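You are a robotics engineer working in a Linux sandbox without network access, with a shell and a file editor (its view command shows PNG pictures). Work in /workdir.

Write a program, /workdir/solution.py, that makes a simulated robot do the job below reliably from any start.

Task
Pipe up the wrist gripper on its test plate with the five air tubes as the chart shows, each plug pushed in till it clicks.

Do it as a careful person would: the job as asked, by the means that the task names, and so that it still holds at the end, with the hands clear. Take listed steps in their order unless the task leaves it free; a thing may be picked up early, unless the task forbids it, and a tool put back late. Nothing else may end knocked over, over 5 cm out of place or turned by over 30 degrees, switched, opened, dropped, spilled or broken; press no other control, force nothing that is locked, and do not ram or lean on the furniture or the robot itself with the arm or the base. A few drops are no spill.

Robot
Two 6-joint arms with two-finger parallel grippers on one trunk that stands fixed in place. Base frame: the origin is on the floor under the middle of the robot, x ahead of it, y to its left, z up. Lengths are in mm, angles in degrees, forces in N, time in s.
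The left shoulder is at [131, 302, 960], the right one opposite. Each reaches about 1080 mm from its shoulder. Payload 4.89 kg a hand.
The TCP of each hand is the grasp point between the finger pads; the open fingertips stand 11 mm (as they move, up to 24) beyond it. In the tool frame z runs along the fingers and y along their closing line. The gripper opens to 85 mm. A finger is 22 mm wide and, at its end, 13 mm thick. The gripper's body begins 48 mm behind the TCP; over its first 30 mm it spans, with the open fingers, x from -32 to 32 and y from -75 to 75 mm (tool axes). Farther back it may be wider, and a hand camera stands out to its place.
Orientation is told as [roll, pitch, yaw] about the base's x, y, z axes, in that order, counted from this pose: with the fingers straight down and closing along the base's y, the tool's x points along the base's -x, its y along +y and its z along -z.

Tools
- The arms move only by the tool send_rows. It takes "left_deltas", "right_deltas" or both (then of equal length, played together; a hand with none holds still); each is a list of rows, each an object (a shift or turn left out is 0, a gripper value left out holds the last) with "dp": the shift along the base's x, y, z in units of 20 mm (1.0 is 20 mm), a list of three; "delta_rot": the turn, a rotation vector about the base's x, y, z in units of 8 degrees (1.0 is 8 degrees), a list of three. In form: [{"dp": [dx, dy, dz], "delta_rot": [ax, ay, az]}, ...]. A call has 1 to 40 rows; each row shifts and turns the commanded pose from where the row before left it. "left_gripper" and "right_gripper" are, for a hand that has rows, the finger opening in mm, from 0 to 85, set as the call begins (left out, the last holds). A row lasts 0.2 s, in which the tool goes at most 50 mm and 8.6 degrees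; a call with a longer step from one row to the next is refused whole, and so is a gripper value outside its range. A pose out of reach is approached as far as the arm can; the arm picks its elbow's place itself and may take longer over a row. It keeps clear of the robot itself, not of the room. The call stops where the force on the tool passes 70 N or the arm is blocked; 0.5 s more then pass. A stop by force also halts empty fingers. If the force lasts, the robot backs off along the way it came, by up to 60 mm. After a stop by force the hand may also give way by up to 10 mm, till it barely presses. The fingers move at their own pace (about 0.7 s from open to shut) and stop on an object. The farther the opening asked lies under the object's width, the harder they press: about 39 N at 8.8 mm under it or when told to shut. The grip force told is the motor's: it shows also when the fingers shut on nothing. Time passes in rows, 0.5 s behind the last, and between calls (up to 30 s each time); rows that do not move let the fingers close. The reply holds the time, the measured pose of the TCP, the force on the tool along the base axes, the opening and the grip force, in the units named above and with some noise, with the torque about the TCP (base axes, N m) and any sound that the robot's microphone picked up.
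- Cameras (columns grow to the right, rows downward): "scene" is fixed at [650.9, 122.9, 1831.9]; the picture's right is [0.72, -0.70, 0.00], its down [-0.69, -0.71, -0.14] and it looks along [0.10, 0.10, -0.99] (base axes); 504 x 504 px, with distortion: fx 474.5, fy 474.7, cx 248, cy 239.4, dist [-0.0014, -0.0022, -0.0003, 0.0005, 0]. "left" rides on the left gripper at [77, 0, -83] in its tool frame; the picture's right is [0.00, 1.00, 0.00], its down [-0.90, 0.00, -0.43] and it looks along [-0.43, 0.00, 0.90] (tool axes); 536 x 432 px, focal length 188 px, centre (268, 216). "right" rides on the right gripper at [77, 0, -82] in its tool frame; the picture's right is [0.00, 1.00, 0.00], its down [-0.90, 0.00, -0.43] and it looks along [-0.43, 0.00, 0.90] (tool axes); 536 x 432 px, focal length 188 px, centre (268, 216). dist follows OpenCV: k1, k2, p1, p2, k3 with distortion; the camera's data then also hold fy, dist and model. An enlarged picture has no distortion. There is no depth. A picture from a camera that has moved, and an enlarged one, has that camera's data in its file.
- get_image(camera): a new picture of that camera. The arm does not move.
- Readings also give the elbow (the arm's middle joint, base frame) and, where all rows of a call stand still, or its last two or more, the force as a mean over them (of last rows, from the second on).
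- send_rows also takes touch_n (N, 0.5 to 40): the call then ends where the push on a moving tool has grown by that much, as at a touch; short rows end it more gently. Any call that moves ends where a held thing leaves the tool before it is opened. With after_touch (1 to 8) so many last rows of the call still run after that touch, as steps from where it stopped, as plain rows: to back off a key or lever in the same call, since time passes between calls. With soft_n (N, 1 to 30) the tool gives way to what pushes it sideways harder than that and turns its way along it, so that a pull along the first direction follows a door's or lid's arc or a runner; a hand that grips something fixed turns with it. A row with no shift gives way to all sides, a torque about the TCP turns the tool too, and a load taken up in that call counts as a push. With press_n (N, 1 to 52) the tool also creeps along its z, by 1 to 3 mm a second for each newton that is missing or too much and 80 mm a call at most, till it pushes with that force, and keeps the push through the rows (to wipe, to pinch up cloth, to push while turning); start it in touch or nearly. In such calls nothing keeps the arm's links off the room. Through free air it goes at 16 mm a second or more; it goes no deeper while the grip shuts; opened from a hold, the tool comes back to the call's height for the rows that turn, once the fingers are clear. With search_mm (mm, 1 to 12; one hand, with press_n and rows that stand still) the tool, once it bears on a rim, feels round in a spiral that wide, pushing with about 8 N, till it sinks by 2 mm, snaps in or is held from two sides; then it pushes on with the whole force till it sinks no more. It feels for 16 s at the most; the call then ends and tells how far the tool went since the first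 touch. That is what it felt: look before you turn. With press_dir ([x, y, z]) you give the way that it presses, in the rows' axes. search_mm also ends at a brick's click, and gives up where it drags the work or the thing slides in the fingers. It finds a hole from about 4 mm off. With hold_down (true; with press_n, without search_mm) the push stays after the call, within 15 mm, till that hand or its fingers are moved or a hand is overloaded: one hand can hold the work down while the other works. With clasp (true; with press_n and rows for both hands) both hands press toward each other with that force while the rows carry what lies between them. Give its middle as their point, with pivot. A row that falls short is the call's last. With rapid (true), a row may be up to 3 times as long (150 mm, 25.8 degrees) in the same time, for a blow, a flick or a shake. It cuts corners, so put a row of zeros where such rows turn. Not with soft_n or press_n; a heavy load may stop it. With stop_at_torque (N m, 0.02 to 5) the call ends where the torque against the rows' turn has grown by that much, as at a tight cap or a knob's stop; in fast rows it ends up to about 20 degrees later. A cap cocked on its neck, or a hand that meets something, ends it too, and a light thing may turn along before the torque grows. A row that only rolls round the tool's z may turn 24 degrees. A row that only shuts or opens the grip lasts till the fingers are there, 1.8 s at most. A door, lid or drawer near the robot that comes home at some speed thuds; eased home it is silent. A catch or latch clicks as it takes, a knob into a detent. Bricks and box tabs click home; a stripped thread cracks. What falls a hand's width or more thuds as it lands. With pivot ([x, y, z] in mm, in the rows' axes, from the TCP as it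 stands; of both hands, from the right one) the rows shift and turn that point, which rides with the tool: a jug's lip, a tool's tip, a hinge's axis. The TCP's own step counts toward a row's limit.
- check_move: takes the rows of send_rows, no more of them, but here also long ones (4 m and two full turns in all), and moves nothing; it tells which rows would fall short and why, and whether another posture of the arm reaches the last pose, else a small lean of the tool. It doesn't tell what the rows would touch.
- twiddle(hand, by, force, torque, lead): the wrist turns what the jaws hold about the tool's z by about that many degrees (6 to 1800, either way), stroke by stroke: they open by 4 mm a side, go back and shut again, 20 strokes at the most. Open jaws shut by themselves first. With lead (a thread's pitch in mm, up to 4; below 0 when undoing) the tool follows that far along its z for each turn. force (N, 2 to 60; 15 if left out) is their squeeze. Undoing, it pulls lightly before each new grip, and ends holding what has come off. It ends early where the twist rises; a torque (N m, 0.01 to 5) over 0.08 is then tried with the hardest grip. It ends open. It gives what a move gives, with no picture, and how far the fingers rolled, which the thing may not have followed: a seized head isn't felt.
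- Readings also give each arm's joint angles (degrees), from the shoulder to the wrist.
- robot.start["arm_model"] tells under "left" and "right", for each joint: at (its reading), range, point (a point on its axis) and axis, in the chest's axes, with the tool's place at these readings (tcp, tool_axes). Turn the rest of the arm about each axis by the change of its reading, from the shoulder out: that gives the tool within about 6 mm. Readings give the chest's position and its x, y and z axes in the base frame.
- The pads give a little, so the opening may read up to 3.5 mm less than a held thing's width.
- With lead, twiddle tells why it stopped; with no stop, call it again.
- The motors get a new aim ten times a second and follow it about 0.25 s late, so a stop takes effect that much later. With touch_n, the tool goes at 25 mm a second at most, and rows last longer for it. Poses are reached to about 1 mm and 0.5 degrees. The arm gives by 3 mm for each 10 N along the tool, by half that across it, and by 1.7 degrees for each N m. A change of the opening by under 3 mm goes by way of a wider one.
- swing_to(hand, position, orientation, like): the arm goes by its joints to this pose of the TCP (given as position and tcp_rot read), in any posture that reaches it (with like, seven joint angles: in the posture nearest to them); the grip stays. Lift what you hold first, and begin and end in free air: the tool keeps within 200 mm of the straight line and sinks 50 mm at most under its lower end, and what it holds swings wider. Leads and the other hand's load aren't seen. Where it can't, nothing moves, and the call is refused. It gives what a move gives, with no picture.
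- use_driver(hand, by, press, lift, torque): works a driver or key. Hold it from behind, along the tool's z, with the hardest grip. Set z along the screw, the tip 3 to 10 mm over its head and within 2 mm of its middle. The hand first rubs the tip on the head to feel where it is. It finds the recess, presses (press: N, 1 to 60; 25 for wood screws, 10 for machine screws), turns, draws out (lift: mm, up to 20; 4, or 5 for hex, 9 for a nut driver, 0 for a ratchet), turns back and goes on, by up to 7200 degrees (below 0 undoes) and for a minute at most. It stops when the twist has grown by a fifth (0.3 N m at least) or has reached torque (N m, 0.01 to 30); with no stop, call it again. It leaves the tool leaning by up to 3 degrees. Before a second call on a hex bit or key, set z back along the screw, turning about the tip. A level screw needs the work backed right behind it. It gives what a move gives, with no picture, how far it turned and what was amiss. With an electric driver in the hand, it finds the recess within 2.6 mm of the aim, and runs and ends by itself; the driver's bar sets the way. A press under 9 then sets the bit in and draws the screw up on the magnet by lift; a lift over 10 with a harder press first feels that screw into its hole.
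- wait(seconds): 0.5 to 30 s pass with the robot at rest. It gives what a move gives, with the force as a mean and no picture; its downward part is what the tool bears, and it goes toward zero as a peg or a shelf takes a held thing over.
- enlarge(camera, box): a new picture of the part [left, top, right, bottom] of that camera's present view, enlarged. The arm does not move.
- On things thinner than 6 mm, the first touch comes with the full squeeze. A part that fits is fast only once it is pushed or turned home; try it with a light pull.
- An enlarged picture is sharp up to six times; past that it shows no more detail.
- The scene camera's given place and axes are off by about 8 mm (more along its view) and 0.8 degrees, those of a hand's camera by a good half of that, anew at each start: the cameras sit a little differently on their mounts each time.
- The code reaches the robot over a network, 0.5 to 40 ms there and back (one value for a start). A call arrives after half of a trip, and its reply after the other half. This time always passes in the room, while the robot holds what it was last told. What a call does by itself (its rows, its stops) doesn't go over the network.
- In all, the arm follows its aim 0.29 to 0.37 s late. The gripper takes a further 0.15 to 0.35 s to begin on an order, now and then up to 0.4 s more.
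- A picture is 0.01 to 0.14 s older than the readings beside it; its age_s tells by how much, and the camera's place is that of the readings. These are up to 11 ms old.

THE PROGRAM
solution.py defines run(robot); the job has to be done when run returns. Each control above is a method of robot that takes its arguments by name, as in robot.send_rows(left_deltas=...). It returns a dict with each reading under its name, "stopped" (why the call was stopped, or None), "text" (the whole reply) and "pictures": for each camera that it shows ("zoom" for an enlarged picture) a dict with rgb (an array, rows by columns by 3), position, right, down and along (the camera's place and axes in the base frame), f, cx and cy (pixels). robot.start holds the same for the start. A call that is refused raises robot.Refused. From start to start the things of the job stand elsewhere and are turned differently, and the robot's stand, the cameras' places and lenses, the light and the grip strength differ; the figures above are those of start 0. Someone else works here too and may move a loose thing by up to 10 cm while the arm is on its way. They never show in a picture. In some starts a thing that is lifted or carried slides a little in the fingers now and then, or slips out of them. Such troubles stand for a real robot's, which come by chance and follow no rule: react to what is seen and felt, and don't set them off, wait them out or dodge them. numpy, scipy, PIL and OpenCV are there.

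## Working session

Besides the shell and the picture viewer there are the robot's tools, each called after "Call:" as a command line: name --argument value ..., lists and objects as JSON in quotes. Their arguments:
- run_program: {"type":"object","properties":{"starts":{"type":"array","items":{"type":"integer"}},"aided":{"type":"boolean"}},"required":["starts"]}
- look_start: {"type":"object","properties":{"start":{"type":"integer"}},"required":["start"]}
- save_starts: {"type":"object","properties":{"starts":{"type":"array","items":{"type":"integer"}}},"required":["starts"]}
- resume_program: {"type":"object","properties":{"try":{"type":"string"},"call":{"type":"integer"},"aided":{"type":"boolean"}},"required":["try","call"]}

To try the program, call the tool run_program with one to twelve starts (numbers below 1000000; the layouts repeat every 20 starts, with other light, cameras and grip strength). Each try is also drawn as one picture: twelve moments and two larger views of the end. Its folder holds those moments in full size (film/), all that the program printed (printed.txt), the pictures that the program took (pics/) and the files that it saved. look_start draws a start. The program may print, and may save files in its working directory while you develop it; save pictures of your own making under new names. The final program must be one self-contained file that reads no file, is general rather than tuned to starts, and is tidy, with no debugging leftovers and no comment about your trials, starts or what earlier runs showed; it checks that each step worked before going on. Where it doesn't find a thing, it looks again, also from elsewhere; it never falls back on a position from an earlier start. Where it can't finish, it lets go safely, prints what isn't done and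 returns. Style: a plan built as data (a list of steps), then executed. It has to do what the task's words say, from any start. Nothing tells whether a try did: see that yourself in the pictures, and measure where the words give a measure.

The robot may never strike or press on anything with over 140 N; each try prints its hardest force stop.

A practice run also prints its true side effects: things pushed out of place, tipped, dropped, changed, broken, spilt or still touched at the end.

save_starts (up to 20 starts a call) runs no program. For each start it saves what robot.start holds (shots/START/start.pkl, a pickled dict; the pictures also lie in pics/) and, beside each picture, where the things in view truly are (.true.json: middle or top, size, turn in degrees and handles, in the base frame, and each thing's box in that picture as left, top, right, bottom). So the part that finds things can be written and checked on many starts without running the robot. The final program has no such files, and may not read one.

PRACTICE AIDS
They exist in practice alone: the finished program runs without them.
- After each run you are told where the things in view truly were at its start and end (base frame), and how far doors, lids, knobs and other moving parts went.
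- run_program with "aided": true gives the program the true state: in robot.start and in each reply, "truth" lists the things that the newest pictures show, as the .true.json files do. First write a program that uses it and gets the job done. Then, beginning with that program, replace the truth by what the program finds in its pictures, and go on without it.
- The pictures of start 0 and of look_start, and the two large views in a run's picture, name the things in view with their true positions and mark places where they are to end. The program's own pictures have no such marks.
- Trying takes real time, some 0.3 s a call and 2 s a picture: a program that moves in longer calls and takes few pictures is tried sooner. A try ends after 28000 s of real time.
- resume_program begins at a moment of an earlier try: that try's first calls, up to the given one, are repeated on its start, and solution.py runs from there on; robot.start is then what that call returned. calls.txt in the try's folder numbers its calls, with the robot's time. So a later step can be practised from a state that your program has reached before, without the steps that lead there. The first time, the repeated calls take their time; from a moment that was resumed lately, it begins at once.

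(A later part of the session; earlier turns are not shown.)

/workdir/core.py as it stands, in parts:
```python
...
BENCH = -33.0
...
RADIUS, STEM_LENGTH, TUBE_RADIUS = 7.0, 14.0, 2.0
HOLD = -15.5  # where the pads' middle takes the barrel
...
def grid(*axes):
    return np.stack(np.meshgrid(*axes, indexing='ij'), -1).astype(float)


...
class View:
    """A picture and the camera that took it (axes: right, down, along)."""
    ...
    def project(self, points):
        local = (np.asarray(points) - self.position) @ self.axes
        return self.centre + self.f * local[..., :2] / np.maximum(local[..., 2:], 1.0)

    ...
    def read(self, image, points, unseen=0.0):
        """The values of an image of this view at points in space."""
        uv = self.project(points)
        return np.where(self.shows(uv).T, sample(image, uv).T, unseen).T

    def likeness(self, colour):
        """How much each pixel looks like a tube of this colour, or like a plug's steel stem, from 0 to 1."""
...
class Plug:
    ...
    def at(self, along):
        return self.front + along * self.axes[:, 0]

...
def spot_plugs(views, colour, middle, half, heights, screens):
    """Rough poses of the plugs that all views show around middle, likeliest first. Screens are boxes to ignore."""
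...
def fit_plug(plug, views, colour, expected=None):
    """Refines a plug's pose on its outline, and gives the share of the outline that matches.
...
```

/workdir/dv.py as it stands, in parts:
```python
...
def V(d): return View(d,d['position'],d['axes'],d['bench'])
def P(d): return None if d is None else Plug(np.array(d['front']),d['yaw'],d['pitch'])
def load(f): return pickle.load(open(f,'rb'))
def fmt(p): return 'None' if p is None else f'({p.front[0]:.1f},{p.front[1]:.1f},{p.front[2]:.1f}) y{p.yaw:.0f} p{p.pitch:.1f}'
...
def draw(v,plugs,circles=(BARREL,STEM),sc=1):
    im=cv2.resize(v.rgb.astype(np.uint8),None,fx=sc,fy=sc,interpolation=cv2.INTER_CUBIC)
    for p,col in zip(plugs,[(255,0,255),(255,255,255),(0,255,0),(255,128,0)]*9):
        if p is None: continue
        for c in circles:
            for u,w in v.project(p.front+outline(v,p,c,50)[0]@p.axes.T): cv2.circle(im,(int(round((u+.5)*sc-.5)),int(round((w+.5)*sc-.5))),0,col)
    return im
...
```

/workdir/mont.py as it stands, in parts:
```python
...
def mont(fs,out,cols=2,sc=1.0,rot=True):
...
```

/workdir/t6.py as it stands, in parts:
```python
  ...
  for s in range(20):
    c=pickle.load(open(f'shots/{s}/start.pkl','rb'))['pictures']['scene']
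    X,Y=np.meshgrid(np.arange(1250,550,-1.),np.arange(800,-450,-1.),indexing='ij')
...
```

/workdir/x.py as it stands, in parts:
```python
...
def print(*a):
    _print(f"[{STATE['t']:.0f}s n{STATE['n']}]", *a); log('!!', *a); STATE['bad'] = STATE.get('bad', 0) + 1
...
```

```bash
cd /workdir; cat dev1.py; cat lg.sh; cat top2.py; cat dv.py; cat x.py; cat w6.py; cat w5.py; ls runs | tail -30
```

```text
# ---------------- development wrapper
import pickle, time
np.set_printoptions(precision=1, suppress=True, linewidth=200)
MAXT, MAXBAD, GIVEUP = 1150, 7, True
STATE = {'n': 0, 'truth': [], 't': 0}
_print = print
LOG = open('log.txt', 'w')
def log(*a): _print(*a, file=LOG, flush=True)
class Abort(BaseException): pass
def print(*a):
    _print(f"[{STATE['t']:.0f}s n{STATE['n']}]", *a); log('!!', *a); STATE['bad'] = STATE.get('bad', 0) + 1
def true_plugs(frame, colour, yaw=None):
    out = []
    for t in STATE['truth']:
        if t['name'] == colour + ' tube plug':
            y = t['yaw'] + 90 - turn_vector(frame.axes)[2]
            if yaw is not None and abs((y - yaw + 180) % 360 - 180) > 90: y += 180
            p = Plug(frame.axes.T @ (np.array(t['centre'], float) - frame.origin), (y + 180) % 360 - 180, t['tilt'] - 90)
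            p.front = p.at(8); out.append(p)
    return out
def save(kind, **data):
    STATE['n'] += 1
    def pack(v):
        if isinstance(v, View): return dict(rgb=v.rgb.astype(np.uint8), f=v.f, cx=v.centre[0], cy=v.centre[1], position=v.position, axes=v.axes, bench=v.bench_colour)
        if isinstance(v, Plug): return dict(front=v.front, yaw=v.yaw, pitch=v.pitch)
        if isinstance(v, list): return [pack(x) for x in v]
        return v
    job = STATE['job']
    data['truth'] = {c: pack(true_plugs(job.frame, c)) for c in COLOURS}
    data['entered'] = dict(job.entered)
    pickle.dump({k: pack(v) for k, v in data.items()}, open(f"{STATE['n']:03d}_{kind}.pkl", 'wb'))
    return STATE['n']
def fmt(p): return 'None' if p is None else f'({p.front[0]:.1f},{p.front[1]:.1f},{p.front[2]:.1f}) y{p.yaw:.0f} p{p.pitch:.1f}'
def short(ps): return ' '.join(f'({p.front[0]:.0f},{p.front[1]:.0f},{p.front[2]:.0f},y{p.yaw:.0f}' + (f',s{p.score:.2f})' if p.score else ')') for p in ps)
class Spy:
    def __init__(s, robot): s.r = robot; s.start = robot.start; s.Refused = robot.Refused; STATE['calls'] = 0
    def __getattr__(s, name):
        def call(**kw):
            rep = getattr(s.r, name)(**kw); STATE['calls'] += 1
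            if 'truth' in rep and rep.get('pictures'): STATE['truth'] = rep['truth']
            if 't' in rep: STATE['t'] = rep['t']
            if rep.get('stopped'): log('      STOP', STATE['t'], 'call', STATE['calls'], rep['stopped'][:110])
            for line in rep['text'].split('\n'):
                if 'heard' in line and 'snap' not in line: log('      ', line)
            return rep
        return call
def hook(cls, name):
    def deco(f):
        old = getattr(cls, name); setattr(cls, name, lambda *a, **k: f(old, *a, **k))
    return deco
def ghook(name):
    def deco(f):
        old = globals()[name]; globals()[name] = lambda *a, **k: f(old, *a, **k)
    return deco
@hook(Job, '__init__')
def _(old, s, robot): STATE['job'] = s; old(s, robot)
@hook(Job, 'calibrate_right')
def _(old, s):
    old(s); log('rig', s.frame.origin, turn_vector(s.frame.axes), 'mounts', s.left.mount, s.right.mount, s.left.bench_colour, s.right.bench_colour, 't', STATE['t'])
    pickle.dump((s.frame.origin, s.frame.axes, s.left.mount, s.right.mount, s.left.bench_colour, s.right.bench_colour), open('calib.pkl', 'wb'))
@hook(Job, 'connect')
def _(old, s, colour, port):
    STATE['colour'] = colour; log(colour, port, 't', STATE['t'], 'call', STATE['calls'])
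    try: old(s, colour, port)
    except Trouble as e:
        if 'could be taken' in str(e) and GIVEUP: print(colour, port, e); raise Abort
        raise
@hook(Job, 'loose_plugs')
def _(old, s, view, colour):
    if STATE.get('quiet'): return old(s, view, colour)
    if STATE['t'] > MAXT or STATE.get('bad', 0) > MAXBAD: raise Abort
    est = old(s, view, colour); n = save('over', view=view, colour=colour, ests=est)
    tr = [p for p in true_plugs(s.frame, colour) if all(np.linalg.norm(p.front - PORTS[k]) > 20 for k in s.entered)]
    log('  ', n, 'over', short(est), '| true', short(tr))
    return est
@hook(Job, 'measure')
def _(old, s, views, plug, colour):
    est = old(s, views, plug, colour)
    tr = min(true_plugs(s.frame, colour, (est or plug).yaw), key=lambda p: np.linalg.norm(p.front - plug.front), default=None)
    n = save('close', views=views, colour=colour, plug=plug, est=est, true=tr)
    log('  ', n, 'close', fmt(est), '| true', fmt(tr), 'crowd %.3f' % clutter(views, est.at(HOLD), est.yaw, (-12, 13), (10, 28), np.min) if est else '')
    return est
@hook(Job, 'take')
def _(old, s, g, *a):
    try: old(s, g, *a)
    finally: log('      take', g.arm.name, 'lean', g.lean, 'at', g.position, 'err', g.arm.pose[0] - g.position, 'w', g.arm.width, 'slack %.1f' % g.slack)
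@ghook('raise_course')
def _(old, course, views, colour):
    r = old(course, views, colour); n = save('course', views=views, colour=colour, courses=[r])
    log('  ', n, 'course', colour, len(r), round(r[:, 2].max())); return r
@hook(Job, 'choose_pull')
def _(old, s, *a):
    p, g = old(s, *a)
    log('      pull', len(a[0]), p and f'{p.colour} {g.arm.name} cost {p.cost:.0f} {p.point} -> {p.goal[:2]} twist {p.twist:.0f} plug {short([p.plug])}'); return p, g
@hook(Job, 'covering_tubes')
def _(old, s, *a):
    r = old(s, *a)
    if r: log('      covering', list(r))
    return r
@hook(Job, 'courses_of')
def _(old, s, *a):
    STATE['quiet'] = True; r = old(s, *a); STATE['quiet'] = False
    return r
@hook(Job, 'drag')
def _(old, s, wanted, courses, *a):
    if wanted not in courses: log('      LANE', list(courses))
    return old(s, wanted, courses, *a)
@ghook('is_snagged')
def _(old, *a):
    r = old(*a)
    if r: log('      SNAG')
    return r
@ghook('fit_tube')
def _(old, view, colour, point, yaw):
    r = old(view, colour, point, yaw); n = save('tube', view=view, colour=colour, point=point, yaw=yaw); log('  ', n, 'tube', point, round(yaw), r); return r
@ghook('fit_held')
def _(old, held, view, colour):
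    est, match = old(held, view, colour)
    job = STATE['job']; position, axes = job.left.pose; up = axes @ DOWN
    p = min(true_plugs(job.frame, colour), key=lambda p: np.linalg.norm(p.at(-8) - position - 18 * axes[:, 2]), default=None); tr = None
    if p is not None:
        tr = Plug(up.T @ (p.at(-8) - position), 0, p.pitch - np.degrees(np.arcsin(up[2, 0]))); tr.front = tr.at(8)
    n = save('held', view=view, colour=colour, held=held, true=tr, est=est, pose=job.left.pose, tag='', local=True)
    log('  ', n, 'held', fmt(held), '| est', fmt(est), '%.2f' % match, '| true', fmt(tr), 'w', job.left.width)
    return est, match
@hook(Arm, 'move')
def _(old, s, *a, **k):
    before = s.pose[0]; r = old(s, *a, **k)
    if k.get('step') == 2 and k.get('rest') == 2: log('      push by %.1f to' % (s.pose[0] - before)[0], s.pose[0], 'F', s.force, 'clicks', s.clicks)
    if 'search_mm' in k: print('search', s.pose[0], s.force)
    if 'out of reach' in s.reply['text']: print('REACH', s.name, a[0], s.pose[0])
    return r
@hook(Job, 'seat_gaps')
def _(old, s, ports):
    STATE['views'] = []; r = old(s, ports); n = save('seat', views=STATE['views'], colour='', ports=ports)
    log('  ', n, 'gaps', {k: None if v is None else round(float(v), 1) for k, v in r.items()}); return r
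@hook(Arm, 'look')
def _(old, s, *a):
    v = old(s, *a); STATE.setdefault('views', []).append(v); del STATE['views'][:-2]; return v
@hook(Job, 'wide_pictures')
def _(old, s):
    skip = 2 if int(s.robot.start['right_position'][0]) % 3 == 0 else 0
    for i, p in enumerate(old(s)):
        if i >= skip:
            pickle.dump(p, open(f'wide{i}.pkl', 'wb')); log('wide', i); yield p
real_run = run
def run(robot):
    t = time.time()
    try: real_run(Spy(robot))
    except Abort: _print('ABORT')
    _print('clicked', len(STATE['job'].clicked), 'heard', STATE['job'].left.clicks, 'real', round(time.time() - t), 'cpu', round(time.process_time()))
grep -v "push by\|held\| tube \[\| course \|^rig" runs/$1*start$2/log.txt | grep -v "take left lean [05] at.*w 1[34]\|take.* w [23]\.[0-9]" | sed 's/-26.0//g; s/,-26,/,/g; s/stopped in row/row/; s/: the force on the tool changed.*//; s/  */ /g' | cut -c1-${3:-140}
from dv import *
ims=[]
for a in sys.argv[1:]:
    r,ns=a.split(':')
    for n in ns.split(','):
        f=glob.glob(f'runs/{r.replace("/","*start")}/{int(n):03d}_*.pkl')[0];d=load(f);tag=f[5:-4]+' '+d['colour']
        if 'over' in f or 'course' in f:
            v=V(d['view'] if 'over' in f else d['views'][0]);y=v.position[1];im=topview(v,yr=(y-320,y+320),xr=(-270,230),res=1.6,tag=tag)
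            px=lambda p:(int((y+320-p[1])/1.6),int((230-p[0])/1.6))
            for p in d.get('ests',[]): cv2.circle(im,px(P(p).front),3,(255,0,255))
            for c in d.get('courses',[]):
                for q in c: cv2.circle(im,px(v.onto(q,-28)),1,(255,int(np.clip((q[2]+31)*4,0,255)),255))
            ims.append(im)
        else:
            for v in (d.get('views') or [d['view']])[-2:]:
                im=cv2.resize(np.ascontiguousarray(draw(V(v),[P(d.get('est'))])[::-1,::-1]),(400,322),interpolation=cv2.INTER_AREA);cv2.putText(im,tag,(2,12),0,0.4,(255,0,255));ims.append(im)
mont(ims,'v/a.png',4,1,rot=False)
from core import *
import pickle,glob,sys
from mont import mont
np.set_printoptions(precision=1,suppress=True,linewidth=200)
def V(d): return View(d,d['position'],d['axes'],d['bench'])
def P(d): return None if d is None else Plug(np.array(d['front']),d['yaw'],d['pitch'])
def load(f): return pickle.load(open(f,'rb'))
def fmt(p): return 'None' if p is None else f'({p.front[0]:.1f},{p.front[1]:.1f},{p.front[2]:.1f}) y{p.yaw:.0f} p{p.pitch:.1f}'
def topview(v,xr=(-240,240),yr=(-420,500),res=1.2,z=-28,tag=''):
    pl=grid(np.arange(xr[1],xr[0],-res),np.arange(yr[1],yr[0],-res),[z])[:,:,0]
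    im=np.ascontiguousarray(v.read(v.rgb,pl).astype(np.uint8));cv2.putText(im,tag,(2,12),0,0.4,(255,0,255));return im
def draw(v,plugs,circles=(BARREL,STEM),sc=1):
    im=cv2.resize(v.rgb.astype(np.uint8),None,fx=sc,fy=sc,interpolation=cv2.INTER_CUBIC)
    for p,col in zip(plugs,[(255,0,255),(255,255,255),(0,255,0),(255,128,0)]*9):
        if p is None: continue
        for c in circles:
            for u,w in v.project(p.front+outline(v,p,c,50)[0]@p.axes.T): cv2.circle(im,(int(round((u+.5)*sc-.5)),int(round((w+.5)*sc-.5))),0,col)
    return im
if __name__=='__main__':
    ims=[]
    for f in sys.argv[2:]:
        f=glob.glob(f'runs/{sys.argv[1]}*/{int(f):03d}_*.pkl')[0];d=load(f);tag=f.split('/')[-1]+' '+d['colour']
        if 'over' in f:
            v=V(d['view']);y=v.position[1];ims.append(topview(v,yr=(y-320,y+320),tag=tag))
        else:
            for v in d.get('views') or [d['view']]:
                im=np.ascontiguousarray(draw(V(v),[P(d.get('est'))])[::-1,::-1]);cv2.putText(im,tag,(2,12),0,0.4,(255,0,255));ims.append(im)
    mont(ims,'v/a.png',3,1,rot=False)


# ---------------- development wrapper
import pickle, time
np.set_printoptions(precision=1, suppress=True, linewidth=200)
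MAXT, MAXBAD, GIVEUP = 1150, 7, True
STATE = {'n': 0, 'truth': [], 't': 0}
_print = print
LOG = open('log.txt', 'w')
def log(*a): _print(*a, file=LOG, flush=True)
class Abort(BaseException): pass
def print(*a):
    _print(f"[{STATE['t']:.0f}s n{STATE['n']}]", *a); log('!!', *a); STATE['bad'] = STATE.get('bad', 0) + 1
def true_plugs(frame, colour, yaw=None):
    out = []
    for t in STATE['truth']:
        if t['name'] == colour + ' tube plug':
            y = t['yaw'] + 90 - turn_vector(frame.axes)[2]
            if yaw is not None and abs((y - yaw + 180) % 360 - 180) > 90: y += 180
            p = Plug(frame.axes.T @ (np.array(t['centre'], float) - frame.origin), (y + 180) % 360 - 180, t['tilt'] - 90)
            p.front = p.at(8); out.append(p)
    return out
def save(kind, **data):
    STATE['n'] += 1
    def pack(v):
        if isinstance(v, View): return dict(rgb=v.rgb.astype(np.uint8), f=v.f, cx=v.centre[0], cy=v.centre[1], position=v.position, axes=v.axes, bench=v.bench_colour)
        if isinstance(v, Plug): return dict(front=v.front, yaw=v.yaw, pitch=v.pitch)
        if isinstance(v, list): return [pack(x) for x in v]
        return v
    job = STATE['job']
    data['truth'] = {c: pack(true_plugs(job.frame, c)) for c in COLOURS}
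    data['entered'] = dict(job.entered)
    pickle.dump({k: pack(v) for k, v in data.items()}, open(f"{STATE['n']:03d}_{kind}.pkl", 'wb'))
    return STATE['n']
def fmt(p): return 'None' if p is None else f'({p.front[0]:.1f},{p.front[1]:.1f},{p.front[2]:.1f}) y{p.yaw:.0f} p{p.pitch:.1f}'
def short(ps): return ' '.join(f'({p.front[0]:.0f},{p.front[1]:.0f},{p.front[2]:.0f},y{p.yaw:.0f}' + (f',s{p.score:.2f})' if p.score else ')') for p in ps)
class Spy:
    def __init__(s, robot): s.r = robot; s.start = robot.start; s.Refused = robot.Refused; STATE['calls'] = 0
    def __getattr__(s, name):
        def call(**kw):
            rep = getattr(s.r, name)(**kw); STATE['calls'] += 1
            if 'truth' in rep and rep.get('pictures'): STATE['truth'] = rep['truth']
            if 't' in rep: STATE['t'] = rep['t']
            if rep.get('stopped'): log('      STOP', STATE['t'], 'call', STATE['calls'], rep['stopped'][:110])
            for line in rep['text'].split('\n'):
                if 'heard' in line and 'snap' not in line: log('      ', line)
            return rep
        return call
def hook(cls, name):
    def deco(f):
        old = getattr(cls, name); setattr(cls, name, lambda *a, **k: f(old, *a, **k))
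    return deco
def ghook(name):
    def deco(f):
        old = globals()[name]; globals()[name] = lambda *a, **k: f(old, *a, **k)
    return deco
@hook(Job, '__init__')
def _(old, s, robot): STATE['job'] = s; old(s, robot)
@hook(Job, 'calibrate_right')
def _(old, s):
    old(s); log('rig', s.frame.origin, turn_vector(s.frame.axes), 'mounts', s.left.mount, s.right.mount, s.left.bench_colour, s.right.bench_colour, 't', STATE['t'])
    pickle.dump((s.frame.origin, s.frame.axes, s.left.mount, s.right.mount, s.left.bench_colour, s.right.bench_colour), open('calib.pkl', 'wb'))
@hook(Job, 'connect')
def _(old, s, colour, port):
    STATE['colour'] = colour; log(colour, port, 't', STATE['t'], 'call', STATE['calls'])
    try: old(s, colour, port)
    except Trouble as e:
        if 'could be taken' in str(e) and GIVEUP: print(colour, port, e); raise Abort
        raise
@hook(Job, 'loose_plugs')
def _(old, s, view, colour):
    if STATE.get('quiet'): return old(s, view, colour)
    if STATE['t'] > MAXT or STATE.get('bad', 0) > MAXBAD: raise Abort
    est = old(s, view, colour); n = save('over', view=view, colour=colour, ests=est)
    tr = [p for p in true_plugs(s.frame, colour) if all(np.linalg.norm(p.front - PORTS[k]) > 20 for k in s.entered)]
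    log('  ', n, 'over', short(est), '| true', short(tr))
    return est
@hook(Job, 'measure')
def _(old, s, views, plug, colour):
    est = old(s, views, plug, colour)
    tr = min(true_plugs(s.frame, colour, (est or plug).yaw), key=lambda p: np.linalg.norm(p.front - plug.front), default=None)
    n = save('close', views=views, colour=colour, plug=plug, est=est, true=tr)
    log('  ', n, 'close', fmt(est), '| true', fmt(tr), 'crowd %.3f' % clutter(views, est.at(HOLD), est.yaw, (-12, 13), (10, 28), np.min) if est else '')
    return est
@hook(Job, 'take')
def _(old, s, g, *a):
    try: old(s, g, *a)
    finally: log('      take', g.arm.name, 'lean', g.lean, 'at', g.position, 'err', g.arm.pose[0] - g.position, 'w', g.arm.width, 'slack %.1f' % g.slack)
@ghook('raise_course')
def _(old, course, views, colour):
    r = old(course, views, colour); n = save('course', views=views, colour=colour, courses=[r])
    log('  ', n, 'course', colour, len(r), round(r[:, 2].max())); return r
@hook(Job, 'choose_pull')
def _(old, s, *a):
    p, g = old(s, *a)
    log('      pull', len(a[0]), p and f'{p.colour} {g.arm.name} cost {p.cost:.0f} {p.point} -> {p.goal[:2]} twist {p.twist:.0f} plug {short([p.plug])}'); return p, g
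@hook(Job, 'covering_tubes')
def _(old, s, *a):
    r = old(s, *a)
    if r: log('      covering', list(r))
    return r
@hook(Job, 'courses_of')
def _(old, s, *a):
    STATE['quiet'] = True; r = old(s, *a); STATE['quiet'] = False
    return r
@hook(Job, 'drag')
def _(old, s, wanted, courses, *a):
    if wanted not in courses: log('      LANE', list(courses))
    return old(s, wanted, courses, *a)
@ghook('is_snagged')
def _(old, *a):
    r = old(*a)
    if r: log('      SNAG')
    return r
@ghook('fit_tube')
def _(old, view, colour, point, yaw):
    r = old(view, colour, point, yaw); n = save('tube', view=view, colour=colour, point=point, yaw=yaw); log('  ', n, 'tube', point, round(yaw), r); return r
@ghook('fit_held')
def _(old, held, view, colour):
    est, match = old(held, view, colour)
    job = STATE['job']; position, axes = job.left.pose; up = axes @ DOWN
    p = min(true_plugs(job.frame, colour), key=lambda p: np.linalg.norm(p.at(-8) - position - 18 * axes[:, 2]), default=None); tr = None
    if p is not None:
        tr = Plug(up.T @ (p.at(-8) - position), 0, p.pitch - np.degrees(np.arcsin(up[2, 0]))); tr.front = tr.at(8)
    n = save('held', view=view, colour=colour, held=held, true=tr, est=est, pose=job.left.pose, tag='', local=True)
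    log('  ', n, 'held', fmt(held), '| est', fmt(est), '%.2f' % match, '| true', fmt(tr), 'w', job.left.width)
    return est, match
@hook(Arm, 'move')
def _(old, s, *a, **k):
    before = s.pose[0]; r = old(s, *a, **k)
    if k.get('step') == 2 and k.get('rest') == 2: log('      push by %.1f to' % (s.pose[0] - before)[0], s.pose[0], 'F', s.force, 'clicks', s.clicks)
    if 'search_mm' in k: print('search', s.pose[0], s.force)
    if 'out of reach' in s.reply['text']: print('REACH', s.name, a[0], s.pose[0])
    return r
@hook(Job, 'seat_gaps')
def _(old, s, ports):
    STATE['views'] = []; r = old(s, ports); n = save('seat', views=STATE['views'], colour='', ports=ports)
    log('  ', n, 'gaps', {k: None if v is None else round(float(v), 1) for k, v in r.items()}); return r
@hook(Arm, 'look')
def _(old, s, *a):
    v = old(s, *a); STATE.setdefault('views', []).append(v); del STATE['views'][:-2]; return v
@hook(Job, 'wide_pictures')
def _(old, s):
    skip = 2 if int(s.robot.start['right_position'][0]) % 3 == 0 else 0
    for i, p in enumerate(old(s)):
        if i >= skip:
            pickle.dump(p, open(f'wide{i}.pkl', 'wb')); log('wide', i); yield p
real_run = run
def run(robot):
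    t = time.time()
    try: real_run(Spy(robot))
    except Abort: _print('ABORT')
    _print('clicked', len(STATE['job'].clicked), 'heard', STATE['job'].left.clicks, 'real', round(time.time() - t), 'cpu', round(time.process_time()))
def run(robot):
    job = Job(Spy(robot)); job.locate_rig(); job.calibrate_right()
    STATE['quiet'] = True
    def top(name, y):
        v = job.overlook(np.array([-190., y, 330]), y)
        pl = grid(np.arange(230, -330, -1.6), np.arange(y + 260, y - 260, -1.6), [-28])[:, :, 0]
        cv2.imwrite(name + '.png', v.read(v.rgb, pl).astype(np.uint8)[..., ::-1]); return v
    for colour, y, arm, other, spots in (('blue', 280, job.left, job.right, (0.0, 0.25, 0.55)), ('black', -190, job.right, job.left, (0.0, 0.2))):
        for k, spot in enumerate(spots):
            try:
                view = top(f'{colour}{k}a', y)
                plugs = job.loose_plugs(view, colour)[:2]
                course = job.free_course(colour, plugs, view)
                n = len(course); yaws = bearing(np.gradient(course, axis=0))
                mid = cdist(course, course[[0, -1]]).sum(1).argmax()
                i = int(round(mid - spot * (mid - PLUG_POINTS)))
                grasp = job.tube_grasp(arm, course[i], yaws[i])
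                log(colour, spot, n, mid, i, course[i], yaws[i], bool(grasp))
                if not grasp: continue
                if arm is job.right: job.left.park()
                arm.travel(grasp.position + LOOK_HEIGHT * Z, grasp.axes, rest=1, grip=TUBE_OPENING)
                found = fit_tube(arm.look(course[i], 2.5), colour, course[i], yaws[i]); log('found', found)
                grasp = job.tube_grasp(arm, *(found or (course[i], yaws[i])))
                job.take(grasp, TUBE_OPENING, (0.8, 9))
                start = arm.aim[0]; L = TUBE_LENGTHS[colour] / 2 + 44
                u = unit((course[[1, 2, 3, -2, -3, -4]].mean(0) - course[i]) * (1, 1, 0))
                H = 0.85 * L
                arm.move(start + 0.4 * L * u + H * Z, step=20, rest=3)
                p = robot.get_image(camera=arm.name)['pictures'][arm.name]['rgb']; cv2.imwrite(f'{colour}{k}b.png', p[::-1, ::-1, ::-1])
                p = robot.get_image(camera=other.name)['pictures'][other.name]['rgb']; cv2.imwrite(f'{colour}{k}s.png', p[::-1, ::-1, ::-1])
                log('lifted', arm.pose[0], 'width', arm.width, [fmt(p) for p in true_plugs(job.frame, colour)])
                job.robot.get_image(camera='scene'); log('   true', [fmt(p) for p in true_plugs(job.frame, colour)])
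                arm.move(start + 0.6 * L * u + H * Z, step=20)
                arm.move(start + 4 * Z, step=15, touch_n=10)
                job.let_go(arm, TUBE_OPENING)
                if arm is job.right: arm.park()
                top(f'{colour}{k}c', y)
            except Trouble as e:
                log('trouble', e); job.let_go(arm)
                if arm is job.right: arm.park()
    job.finish()
from w5 import *
import time
ims=[]
for a in sys.argv[1:]:
    r,n=a.split(':');f=glob.glob(f'runs/{r.replace("/","*start")}/{int(n):03d}_*.pkl')[0];d=load(f);job.entered=d['entered'];colour=d['colour'];t=time.time()
    views=[V(v) for v in d.get('views',[d.get('view')]*2)];view=views[0]
    plugs=job.inner_first(job.loose_plugs(view,colour)[:2-len(job.ports_of(colour))]);course=job.free_course(colour,plugs,view)
    cs={colour:course,**job.covering_tubes(colour,course,view)}
    cs={k:raise_course(c,views,k) if 'views' in d else c for k,c in cs.items()}
    p,g=job.choose_pull(sorted([p for k,c in cs.items() for p in job.pulls(k,c,views,k!=colour)],key=lambda p:p.cost),colour)
    print(a,list(cs),p and (p.colour,g.arm.name,round(p.cost),p.point,p.goal[:2],round(p.twist),fmt(p.plug)),round(time.time()-t,1))
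    y=view.position[1];im=topview(view,yr=(y-320,y+320),xr=(-270,230),res=1.6,tag=a);px=lambda p:(int((y+320-p[1])/1.6),int((230-p[0])/1.6))
    if p:
        c=cs[p.colour];i=np.linalg.norm(c-p.point,axis=1).argmin()
        for q in after_pulls(c,[PORTS[k]-30*X for k in job.ports_of(p.colour)],np.array([i]),(p.goal-p.point)[None],np.array([p.twist]))[0]: cv2.circle(im,px(q),1,(255,0,255))
        cv2.arrowedLine(im,px(p.point),px(p.goal),(255,255,255),1)
    ims.append(im)
mont(ims,'v/a.png',4,1,rot=False)
from dv import *
class Fake: pass
r=Fake();r.start=load('shots/0/start.pkl');job=Job(r);job.frame.origin=np.array([816,180,773.]);job.arms.append(job.right)
if __name__=='__main__':
  for port in PORTS:
    out=[]
    for tilt in (-8,-4,-2,0,2,4,8):
        held=Plug(turn(0,tilt,0)@np.array([15.5,0,0])+[0,0,-17.5],0,-tilt);p,a=job.hand_pose(held,PORTS[port])
        m=max([-99]+[x for x in range(-20,80,5) if job.left.reaches(p+x*X,a)]);out.append(m)
    print(port,out)
  d=load('runs/014_start20/079_course.pkl');job.entered=d['entered'];c=d['courses'][0];print(c[:24].round(0).tolist())
  yaws=bearing(np.gradient(c,axis=0))
  for i in range(1,22): print(i,round(yaws[i]),bool(job.tube_grasp(job.left,c[i],yaws[i])),end=' | ')
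  pulls=sorted(job.pulls('blue',c,[V(v) for v in d['views']]),key=lambda p:p.cost)
  for p in pulls[:8]: print(round(p.cost),p.point,p.goal,round(p.twist),fmt(p.plug),bool(job.tube_grasp(job.left,p.point,p.yaw)),bool(job.barrel_grasp(p.plug,leans=(0,8))))
020_start24
020_start25
020_start27
020_start29
020_start30
020_start32
020_start33
020_start34
020_start35
020_start36
020_start37
023_start27
024_start22
024_start24
024_start27
025_start25
025_start27
025_start28
025_start37
025_start38
025_start39
025_start40
025_start43
025_start44
025_start45
025_start47
025_start48
026_start25
026_start28
026_start38
```

```bash
cd /workdir; cat mont.py; for s in 25 28 38; do echo == $s; cut -c1-220 runs/026_start$s/log.txt; ls runs/026_start$s; done; ls shots; ls shots/8 shots/8/pics
```

```text
import sys,pickle
from PIL import Image, ImageDraw
def load(f):
    if f.endswith('.pkl'):
        d=pickle.load(open(f,'rb'))
        d=d['pictures'] if 'pictures' in d else {'a':d}
        k=list(d)[0]
        return Image.fromarray(d[k]['rgb'])
    return Image.open(f).convert('RGB')
def mont(fs,out,cols=2,sc=1.0,rot=True):
    ims=[]
    for f in fs:
        im=load(f) if isinstance(f,str) else Image.fromarray(f)
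        if rot and im.size==(536,432): im=im.rotate(180)
        im=im.resize((int(im.size[0]*sc),int(im.size[1]*sc)),Image.LANCZOS)
        if isinstance(f,str): ImageDraw.Draw(im).text((3,3),f.split('/')[-1],fill=(255,0,255))
        ims.append(im)
    w=max(i.size[0] for i in ims);h=max(i.size[1] for i in ims)
    W=Image.new('RGB',(w*cols,h*((len(ims)+cols-1)//cols)))
    for i,im in enumerate(ims): W.paste(im,((i%cols)*w,(i//cols)*h))
    W.save(out)
if __name__=='__main__':
    mont(sys.argv[4:],sys.argv[1],int(sys.argv[2]),float(sys.argv[3]))
== 25
wide 2
rig [816.1 180.  772.6] [ 0.   0.  -0.2] mounts [-2.1  0.4  5.5  0.1 -0.3 -0.3] [-0.3 -0.7  8.  -0.4 -0.5  0. ] [167.9 182.9 186.4] [198.2 207.2 210.7] t 63.9
blue 0.0 42 20 20 [-67.5 356.7 -31. ] 92.59983787749799 True
   1 tube [-67.5 356.7 -31. ] 93 (array([-69. , 356.6, -31. ]), np.float64(116.59983787749799))
found (array([-69. , 356.6, -31. ]), np.float64(116.59983787749799))
      take left lean 0 at [-69.  356.6  -8.9] err [ 0.6 -0.6  3.7] w 11.9 slack 1.5
trouble the fingers met something on the way down
blue 0.25 42 21 17 [-40.8 349.2 -31. ] 177.4999999999999 True
   2 tube [-40.8 349.2 -31. ] 177 (array([-40.8, 349.7, -31. ]), np.float64(177.4999999999999))
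found (array([-40.8, 349.7, -31. ]), np.float64(177.4999999999999))
      take left lean 0 at [-40.8 349.7  -8.9] err [0.2 0.3 0.6] w 3.0 slack 1.5
lifted [ 31.  357.8 149.5] width 3.0 ['(79.8,380.5,-25.6) y-5 p0.0', '(79.9,341.3,-25.6) y-7 p0.0']
   true ['(77.3,382.8,-21.4) y95 p-46.0', '(89.9,357.9,32.8) y91 p-71.0']
blue 0.55 42 20 12 [ -0.9 348.6 -31. ] -172.5 True
   3 tube [ -0.9 348.6 -31. ] -172 (array([ -0.9, 349.1, -31. ]), np.float64(-172.5))
found (array([ -0.9, 349.1, -31. ]), np.float64(-172.5))
      take left lean 0 at [ -0.9 349.1  -8.9] err [-0.4 -0.4  0.5] w 3.3 slack 1.5
lifted [ 70.9 355.4 147.5] width 3.3 ['(88.9,363.7,-25.6) y-4 p0.0', '(78.9,350.0,-25.6) y-2 p0.0']
   true ['(111.5,375.5,-21.7) y84 p-39.0', '(135.1,363.8,88.9) y68 p-43.0']
black 0.0 69 34 34 [ -37.4 -383.   -31. ] -77.50000000000003 False
black 0.2 69 35 29 [ -13.4 -354.1  -31. ] -159.99999999999997 False
001_tube.pkl
002_tube.pkl
003_tube.pkl
black0a.png
black1a.png
blue0a.png
blue1a.png
blue1b.png
blue1c.png
blue1s.png
blue2a.png
blue2b.png
blue2c.png
blue2s.png
calib.pkl
calls.txt
film
film.png
log.txt
pics
printed.txt
solution.py
wide2.pkl
== 28
wide 0
rig [815.8 179.6 772.9] [ 0.   0.  -0.1] mounts [ 2.8  6.1 -2.4  0.  -0.2 -0.2] [ 1.8  0.5 -9.5  0.7  0.5 -0. ] [168.1 186.4 195.1] [167.8 174.  179.2] t 65.2
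blue 0.0 40 23 23 [ 53.4 271.4 -31. ] 90.0 True
   1 tube [ 53.4 271.4 -31. ] 90 (array([ 51.4, 271.4, -31. ]), np.float64(98.0))
found (array([ 51.4, 271.4, -31. ]), np.float64(98.0))
      take left lean 0 at [ 51.4 271.4  -8.9] err [ 1.6 -0.3  3.7] w 12.0 slack 1.5
trouble the fingers met something on the way down
blue 0.25 40 23 18 [ 81.2 246.6 -31. ] 172.5 True
   2 tube [ 81.2 246.6 -31. ] 172 (array([ 81.3, 247.1, -31. ]), np.float64(168.5))
found (array([ 81.3, 247.1, -31. ]), np.float64(168.5))
      take left lean 0 at [ 81.3 247.1  -8.9] err [0.5 0.7 0.5] w 3.1 slack 1.5
!! REACH left [154.1 260.4 147.2] [147.4 259.8 138.8]
lifted [147.4 259.8 138.8] width 3.1 ['(198.7,291.2,-25.9) y11 p0.0', '(206.7,253.4,-25.9) y12 p0.0']
   true ['(186.7,288.3,-20.4) y79 p-54.0', '(206.1,252.1,19.2) y82 p-80.0']
!! REACH left [190.3 267.2 147.2] [148.8 260.9 139.5]
blue 0.55 42 21 12 [130.7 236.  -31. ] 180.0 True
   3 tube [130.7 236.  -31. ] 180 (array([130.7, 236. , -31. ]), np.float64(180.0))
found (array([130.7, 236. , -31. ]), np.float64(180.0))
      take left lean 0 at [130.7 236.   -8.9] err [ 0.8 -1.   0.3] w 3.4 slack 1.5
!! REACH left [201.2 254.2 146.7] [163.4 245.   67.3]
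lifted [163.4 245.   67.3] width 3.4 ['(204.8,268.7,-25.9) y7 p0.0', '(206.7,248.4,-25.9) y12 p0.0']
   true ['(230.2,289.5,-26.5) y80 p-11.0', '(225.6,248.5,13.8) y73 p-41.0']
!! REACH left [236.9 263.3 146.7] [164.1 245.7  69.1]
black 0.0 69 35 35 [-107.1 -385.4  -31. ] -59.99999999999994 False
black 0.2 68 35 29 [ -85.2 -349.6  -31. ] -157.49999999999991 False
001_tube.pkl
002_tube.pkl
003_tube.pkl
black0a.png
black1a.png
blue0a.png
blue1a.png
blue1b.png
blue1c.png
blue1s.png
blue2a.png
blue2b.png
blue2c.png
blue2s.png
calib.pkl
calls.txt
film
film.png
log.txt
pics
printed.txt
solution.py
wide0.pkl
== 38
wide 2
rig [816.1 179.8 772.7] [ 0.  0. -0.] mounts [-1.1  1.7  0.5 -0.1 -0.  -0.5] [-8.3 -1.9  8.6  0.1  0.2 -0.7] [139.  148.3 154.1] [150.  167.7 177. ] t 64.3
blue 0.0 42 20 20 [-53.9 385.9 -31. ] 79.15194385672966 True
   1 tube [-53.9 385.9 -31. ] 79 (array([-54.9, 386.1, -31. ]), np.float64(103.15194385672966))
found (array([-54.9, 386.1, -31. ]), np.float64(103.15194385672966))
      take left lean 0 at [-54.9 386.1  -8.9] err [-0.  -0.1  3.9] w 11.5 slack 1.5
trouble the fingers met something on the way down
blue 0.25 42 20 16 [-22.2 371.2 -31. ] 165.00000000000006 True
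   2 tube [-22.2 371.2 -31. ] 165 (array([-22. , 371.7, -31. ]), np.float64(169.00000000000006))
found (array([-22. , 371.7, -31. ]), np.float64(169.00000000000006))
      take left lean 0 at [-22.  371.7  -8.9] err [ 0.2 -0.5  4.8] w 11.4 slack 1.5
trouble the fingers met something on the way down
blue 0.55 42 21 12 [ 12.2 363.3 -31. ] 165.00000000000006 True
   3 tube [ 12.2 363.3 -31. ] 165 (array([ 12.4, 363.8, -31. ]), np.float64(165.00000000000006))
found (array([ 12.4, 363.8, -31. ]), np.float64(165.00000000000006))
      take left lean 0 at [ 12.4 363.8  -8.9] err [-0.5 -0.4  0.3] w 3.0 slack 1.5
lifted [ 85.8 361.4 147.1] width 3.0 ['(96.3,377.9,-25.7) y-17 p0.0', '(88.3,340.8,-25.7) y-18 p0.0']
   true ['(136.7,392.2,-22.6) y71 p-38.0', '(149.7,344.0,90.2) y37 p-39.0']
black 0.0 69 35 35 [ -85.1 -288.7  -31. ] -82.49999999999999 True
   4 tube [ -85.1 -288.7  -31. ] -82 (array([ -85.1, -288.7,  -31. ]), np.float64(-82.49999999999999))
found (array([ -85.1, -288.7,  -31. ]), np.float64(-82.49999999999999))
      take right lean 0 at [ -85.1 -288.7   -8.9] err [ 0.6 -0.1  0.7] w 3.3 slack 1.5
lifted [  23.8 -294.5  221. ] width 3.3 ['(163.0,-276.1,-25.7) y-3 p0.0', '(162.0,-314.1,-25.7) y-3 p0.0']
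   true ['(90.9,-263.3,-21.2) y4 p-43.0', '(76.9,-340.1,-20.0) y8 p-52.0']
!! REACH right [  76.9 -296.6  218.8] [  69.2 -296.7  220.5]
black 0.2 63 34 28 [ -45.6 -236.   -31. ] 170.0 True
   5 tube [ -45.6 -236.   -31. ] 170 (array([ -45.6, -236. ,  -31. ]), np.float64(170.0))
found (array([ -45.6, -236. ,  -31. ]), np.float64(170.0))
      take right lean 0 at [ -45.6 -236.    -8.9] err [-1.   0.2  0.6] w 3.0 slack 1.5
lifted [  22.5 -317.6  219.8] width 3.0 ['(155.9,-265.0,-25.7) y-9 p0.0', '(-93.4,-483.6,-25.7) y-134 p0.0']
   true ['(97.3,-324.4,19.5) y-81 p-78.0', '(-50.0,-440.7,-25.3) y-114 p-19.0']
001_tube.pkl
002_tube.pkl
003_tube.pkl
004_tube.pkl
005_tube.pkl
black0a.png
black0b.png
black0c.png
black0s.png
black1a.png
black1b.png
black1c.png
black1s.png
blue0a.png
blue1a.png
blue2a.png
blue2b.png
blue2c.png
blue2s.png
calib.pkl
calls.txt
film
film.png
log.txt
pics
printed.txt
solution.py
wide2.pkl
0
1
10
100
101
102
103
104
105
106
107
108
109
11
110
111
112
113
114
115
12
13
14
15
16
17
18
19
2
27
3
37
4
5
57
6
7
77
8
9
97
shots/8:
pics
start.pkl

shots/8/pics:
000_left.json
000_left.png
000_left.true.json
000_right.json
000_right.png
000_right.true.json
000_scene.json
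000_scene.png
000_scene.true.json
```

```bash
cd /workdir; python3 - <<'E'
import cv2,glob,numpy as np,pickle
from dv import *
ims=[]
for s in range(20):
    st=load(f'shots/{s}/start.pkl');p=st['pictures']['scene']
    v=View(p,np.array(p['position']),np.array([p[k] for k in('right','down','along')]).T)
    o=np.array([816,230 if s==6 else 180,773.])
    pl=grid(np.arange(230,-270,-2.8),np.arange(560,-500,-2.8),[-30])[:,:,0]+o
    im=np.ascontiguousarray(v.read(v.rgb,pl).astype(np.uint8));cv2.putText(im,str(s),(2,12),0,0.5,(255,0,255));ims.append(im)
mont(ims,'v/a.png',4,1,rot=False)
E
```

```text
(no output)
```

View /workdir/v/a.png

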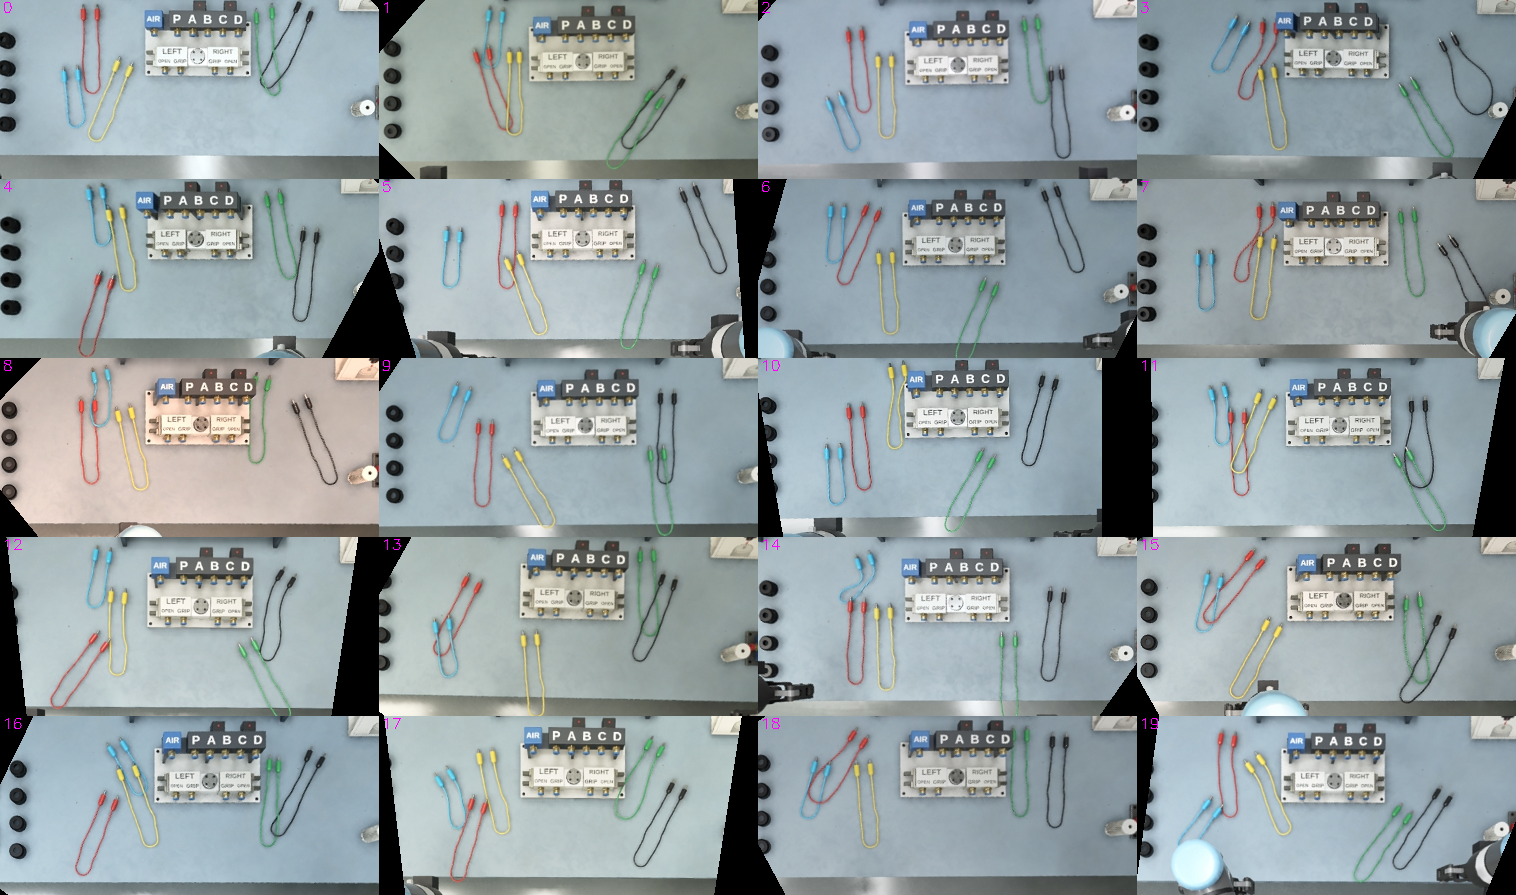

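```bash
cd /workdir; grep -n " 46 held\| 47 held\| 45 " runs/025_start47/log.txt | cut -c1-200; grep -n " 60 close\| 65 close" runs/025_start40/log.txt | cut -c1-200; python3 - <<'E'
from dv import *
d=load('runs/025_start47/046_held.pkl');v=V(d['view']);h=P(d['held'])
f,m=fit_plug(h,[v],d['colour'],h);print(fmt(f),m)
ims=[np.ascontiguousarray(draw(v,[f,P(d['true'])])[::-1,::-1]), np.ascontiguousarray((np.dstack([v.likeness('blue'),v.likeness('steel'),v.likeness('steel')])*255).astype(np.uint8)[::-1,::-1])]
for n in (60,65):
    d=load(f'runs/025_start40/{n:03d}_close.pkl')
    for v in d['views']: ims.append(np.ascontiguousarray(draw(V(v),[P(d['plug']),P(d['true'])])[::-1,::-1]))
mont(ims,'v/a.png',3,1,rot=False)
E
```

```text
94:   45 close (-10.3,229.2,-25.3) y70 p-3.3 | true (-10.7,229.9,-25.3) y73 p-4.0 crowd 0.000
96:   46 held (15.7,0.0,-17.5) y0 p-0.2 | est (-7.1,-0.4,6.0) y-18 p86.6 0.61 | true (15.9,0.5,-17.7) y0 p-1.4 w 13.6
122:   60 close None | true (-10.6,-171.4,-26.0) y62 p0.0 
129:   65 close None | true (-37.8,-211.9,-26.0) y34 p0.0 
(14.7,0.4,-17.2) y-0 p-3.3 0.39285714285714285
```

View /workdir/v/a.png

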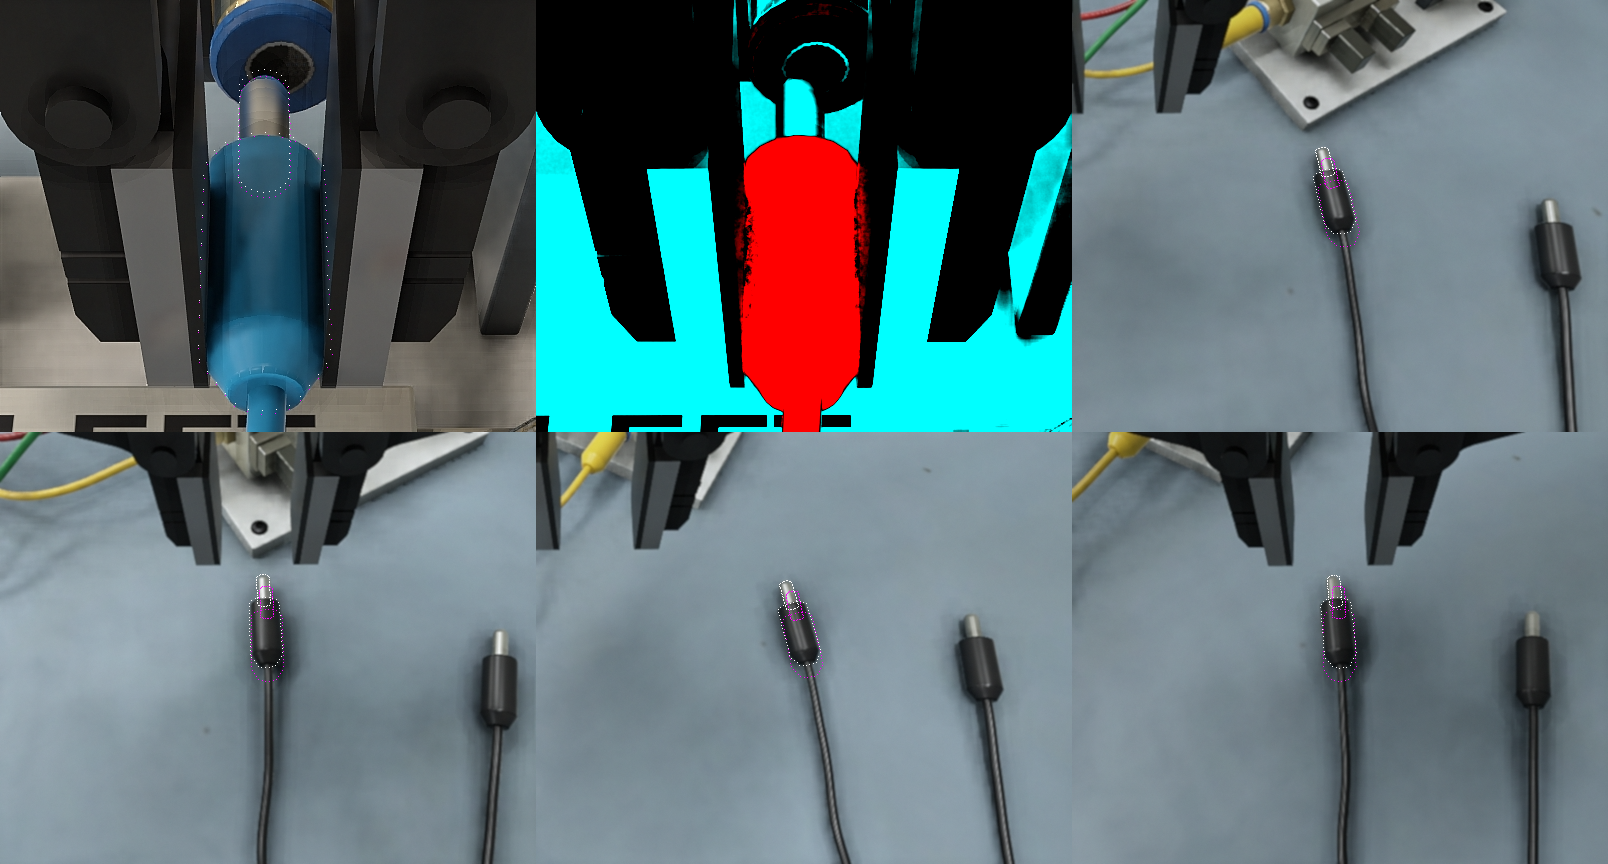

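```bash
cd /workdir; python3 - <<'E'
from w5 import *
ims=[]
for n in (60,65):
    d=load(f'runs/025_start40/{n:03d}_close.pkl');views=[V(v) for v in d['views']];plug=P(d['plug'])
    print(views[0].bench_colour)
    gs=spot_plugs(views,'black',plug.at(HOLD)[:2],(55,55),BENCH+RADIUS+np.arange(0,43,6),[])
    print([(fmt(g),round(float(g.score),2)) for g in gs], fmt(plug))
    for g in gs+[plug]:
        f,m=fit_plug(g,views,'black');print('  ',fmt(f),m)
    for v in views:
        uv=v.project(P(d['true']).at(-12)).astype(int);sl=np.s_[max(uv[1]-60,0):uv[1]+60,uv[0]-50:uv[0]+50]
        ims+=[cv2.resize(v.rgb[sl].astype(np.uint8),None,fx=2,fy=2),cv2.resize((np.dstack([v.likeness('black')[sl]]*3)*255).astype(np.uint8),None,fx=2,fy=2)]
        print(v.rgb[uv[1],uv[0]-20:uv[0]+21:3].astype(int).tolist())
mont(ims,'v/a.png',8,1,rot=False)
E
```

```text
[128.9 145.5 154.9]
[] (-12.7,-177.4,-26.0) y60 p0.0
   (-9.5,-171.2,-29.5) y60 p-5.5 0.8142857142857143
[[88, 103, 111], [81, 95, 101], [55, 61, 64], [33, 34, 34], [40, 41, 41], [61, 62, 62], [100, 102, 102], [95, 96, 97], [115, 117, 118], [57, 59, 59], [34, 36, 37], [25, 29, 30], [38, 45, 49], [54, 66, 70]]
[[52, 64, 68], [48, 57, 61], [32, 37, 39], [32, 34, 35], [39, 40, 39], [44, 46, 44], [55, 56, 55], [79, 80, 80], [110, 112, 112], [89, 90, 90], [55, 57, 57], [49, 55, 58], [96, 110, 116], [99, 114, 121]]
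[128.9 145.5 154.9]
[] (-42.3,-216.0,-26.0) y30 p0.0
   (-37.4,-211.8,-29.0) y32 p-7.8 0.7857142857142857
[[95, 110, 120], [88, 103, 112], [68, 75, 77], [38, 39, 39], [41, 41, 40], [54, 54, 55], [98, 99, 99], [94, 96, 96], [92, 93, 93], [66, 67, 66], [43, 45, 45], [30, 34, 35], [52, 60, 65], [71, 83, 90]]
[[42, 50, 53], [41, 47, 51], [43, 49, 51], [23, 26, 26], [23, 25, 25], [30, 31, 30], [34, 36, 35], [50, 52, 51], [60, 61, 61], [86, 87, 87], [49, 51, 52], [41, 43, 44], [60, 66, 70], [87, 100, 106]]
```

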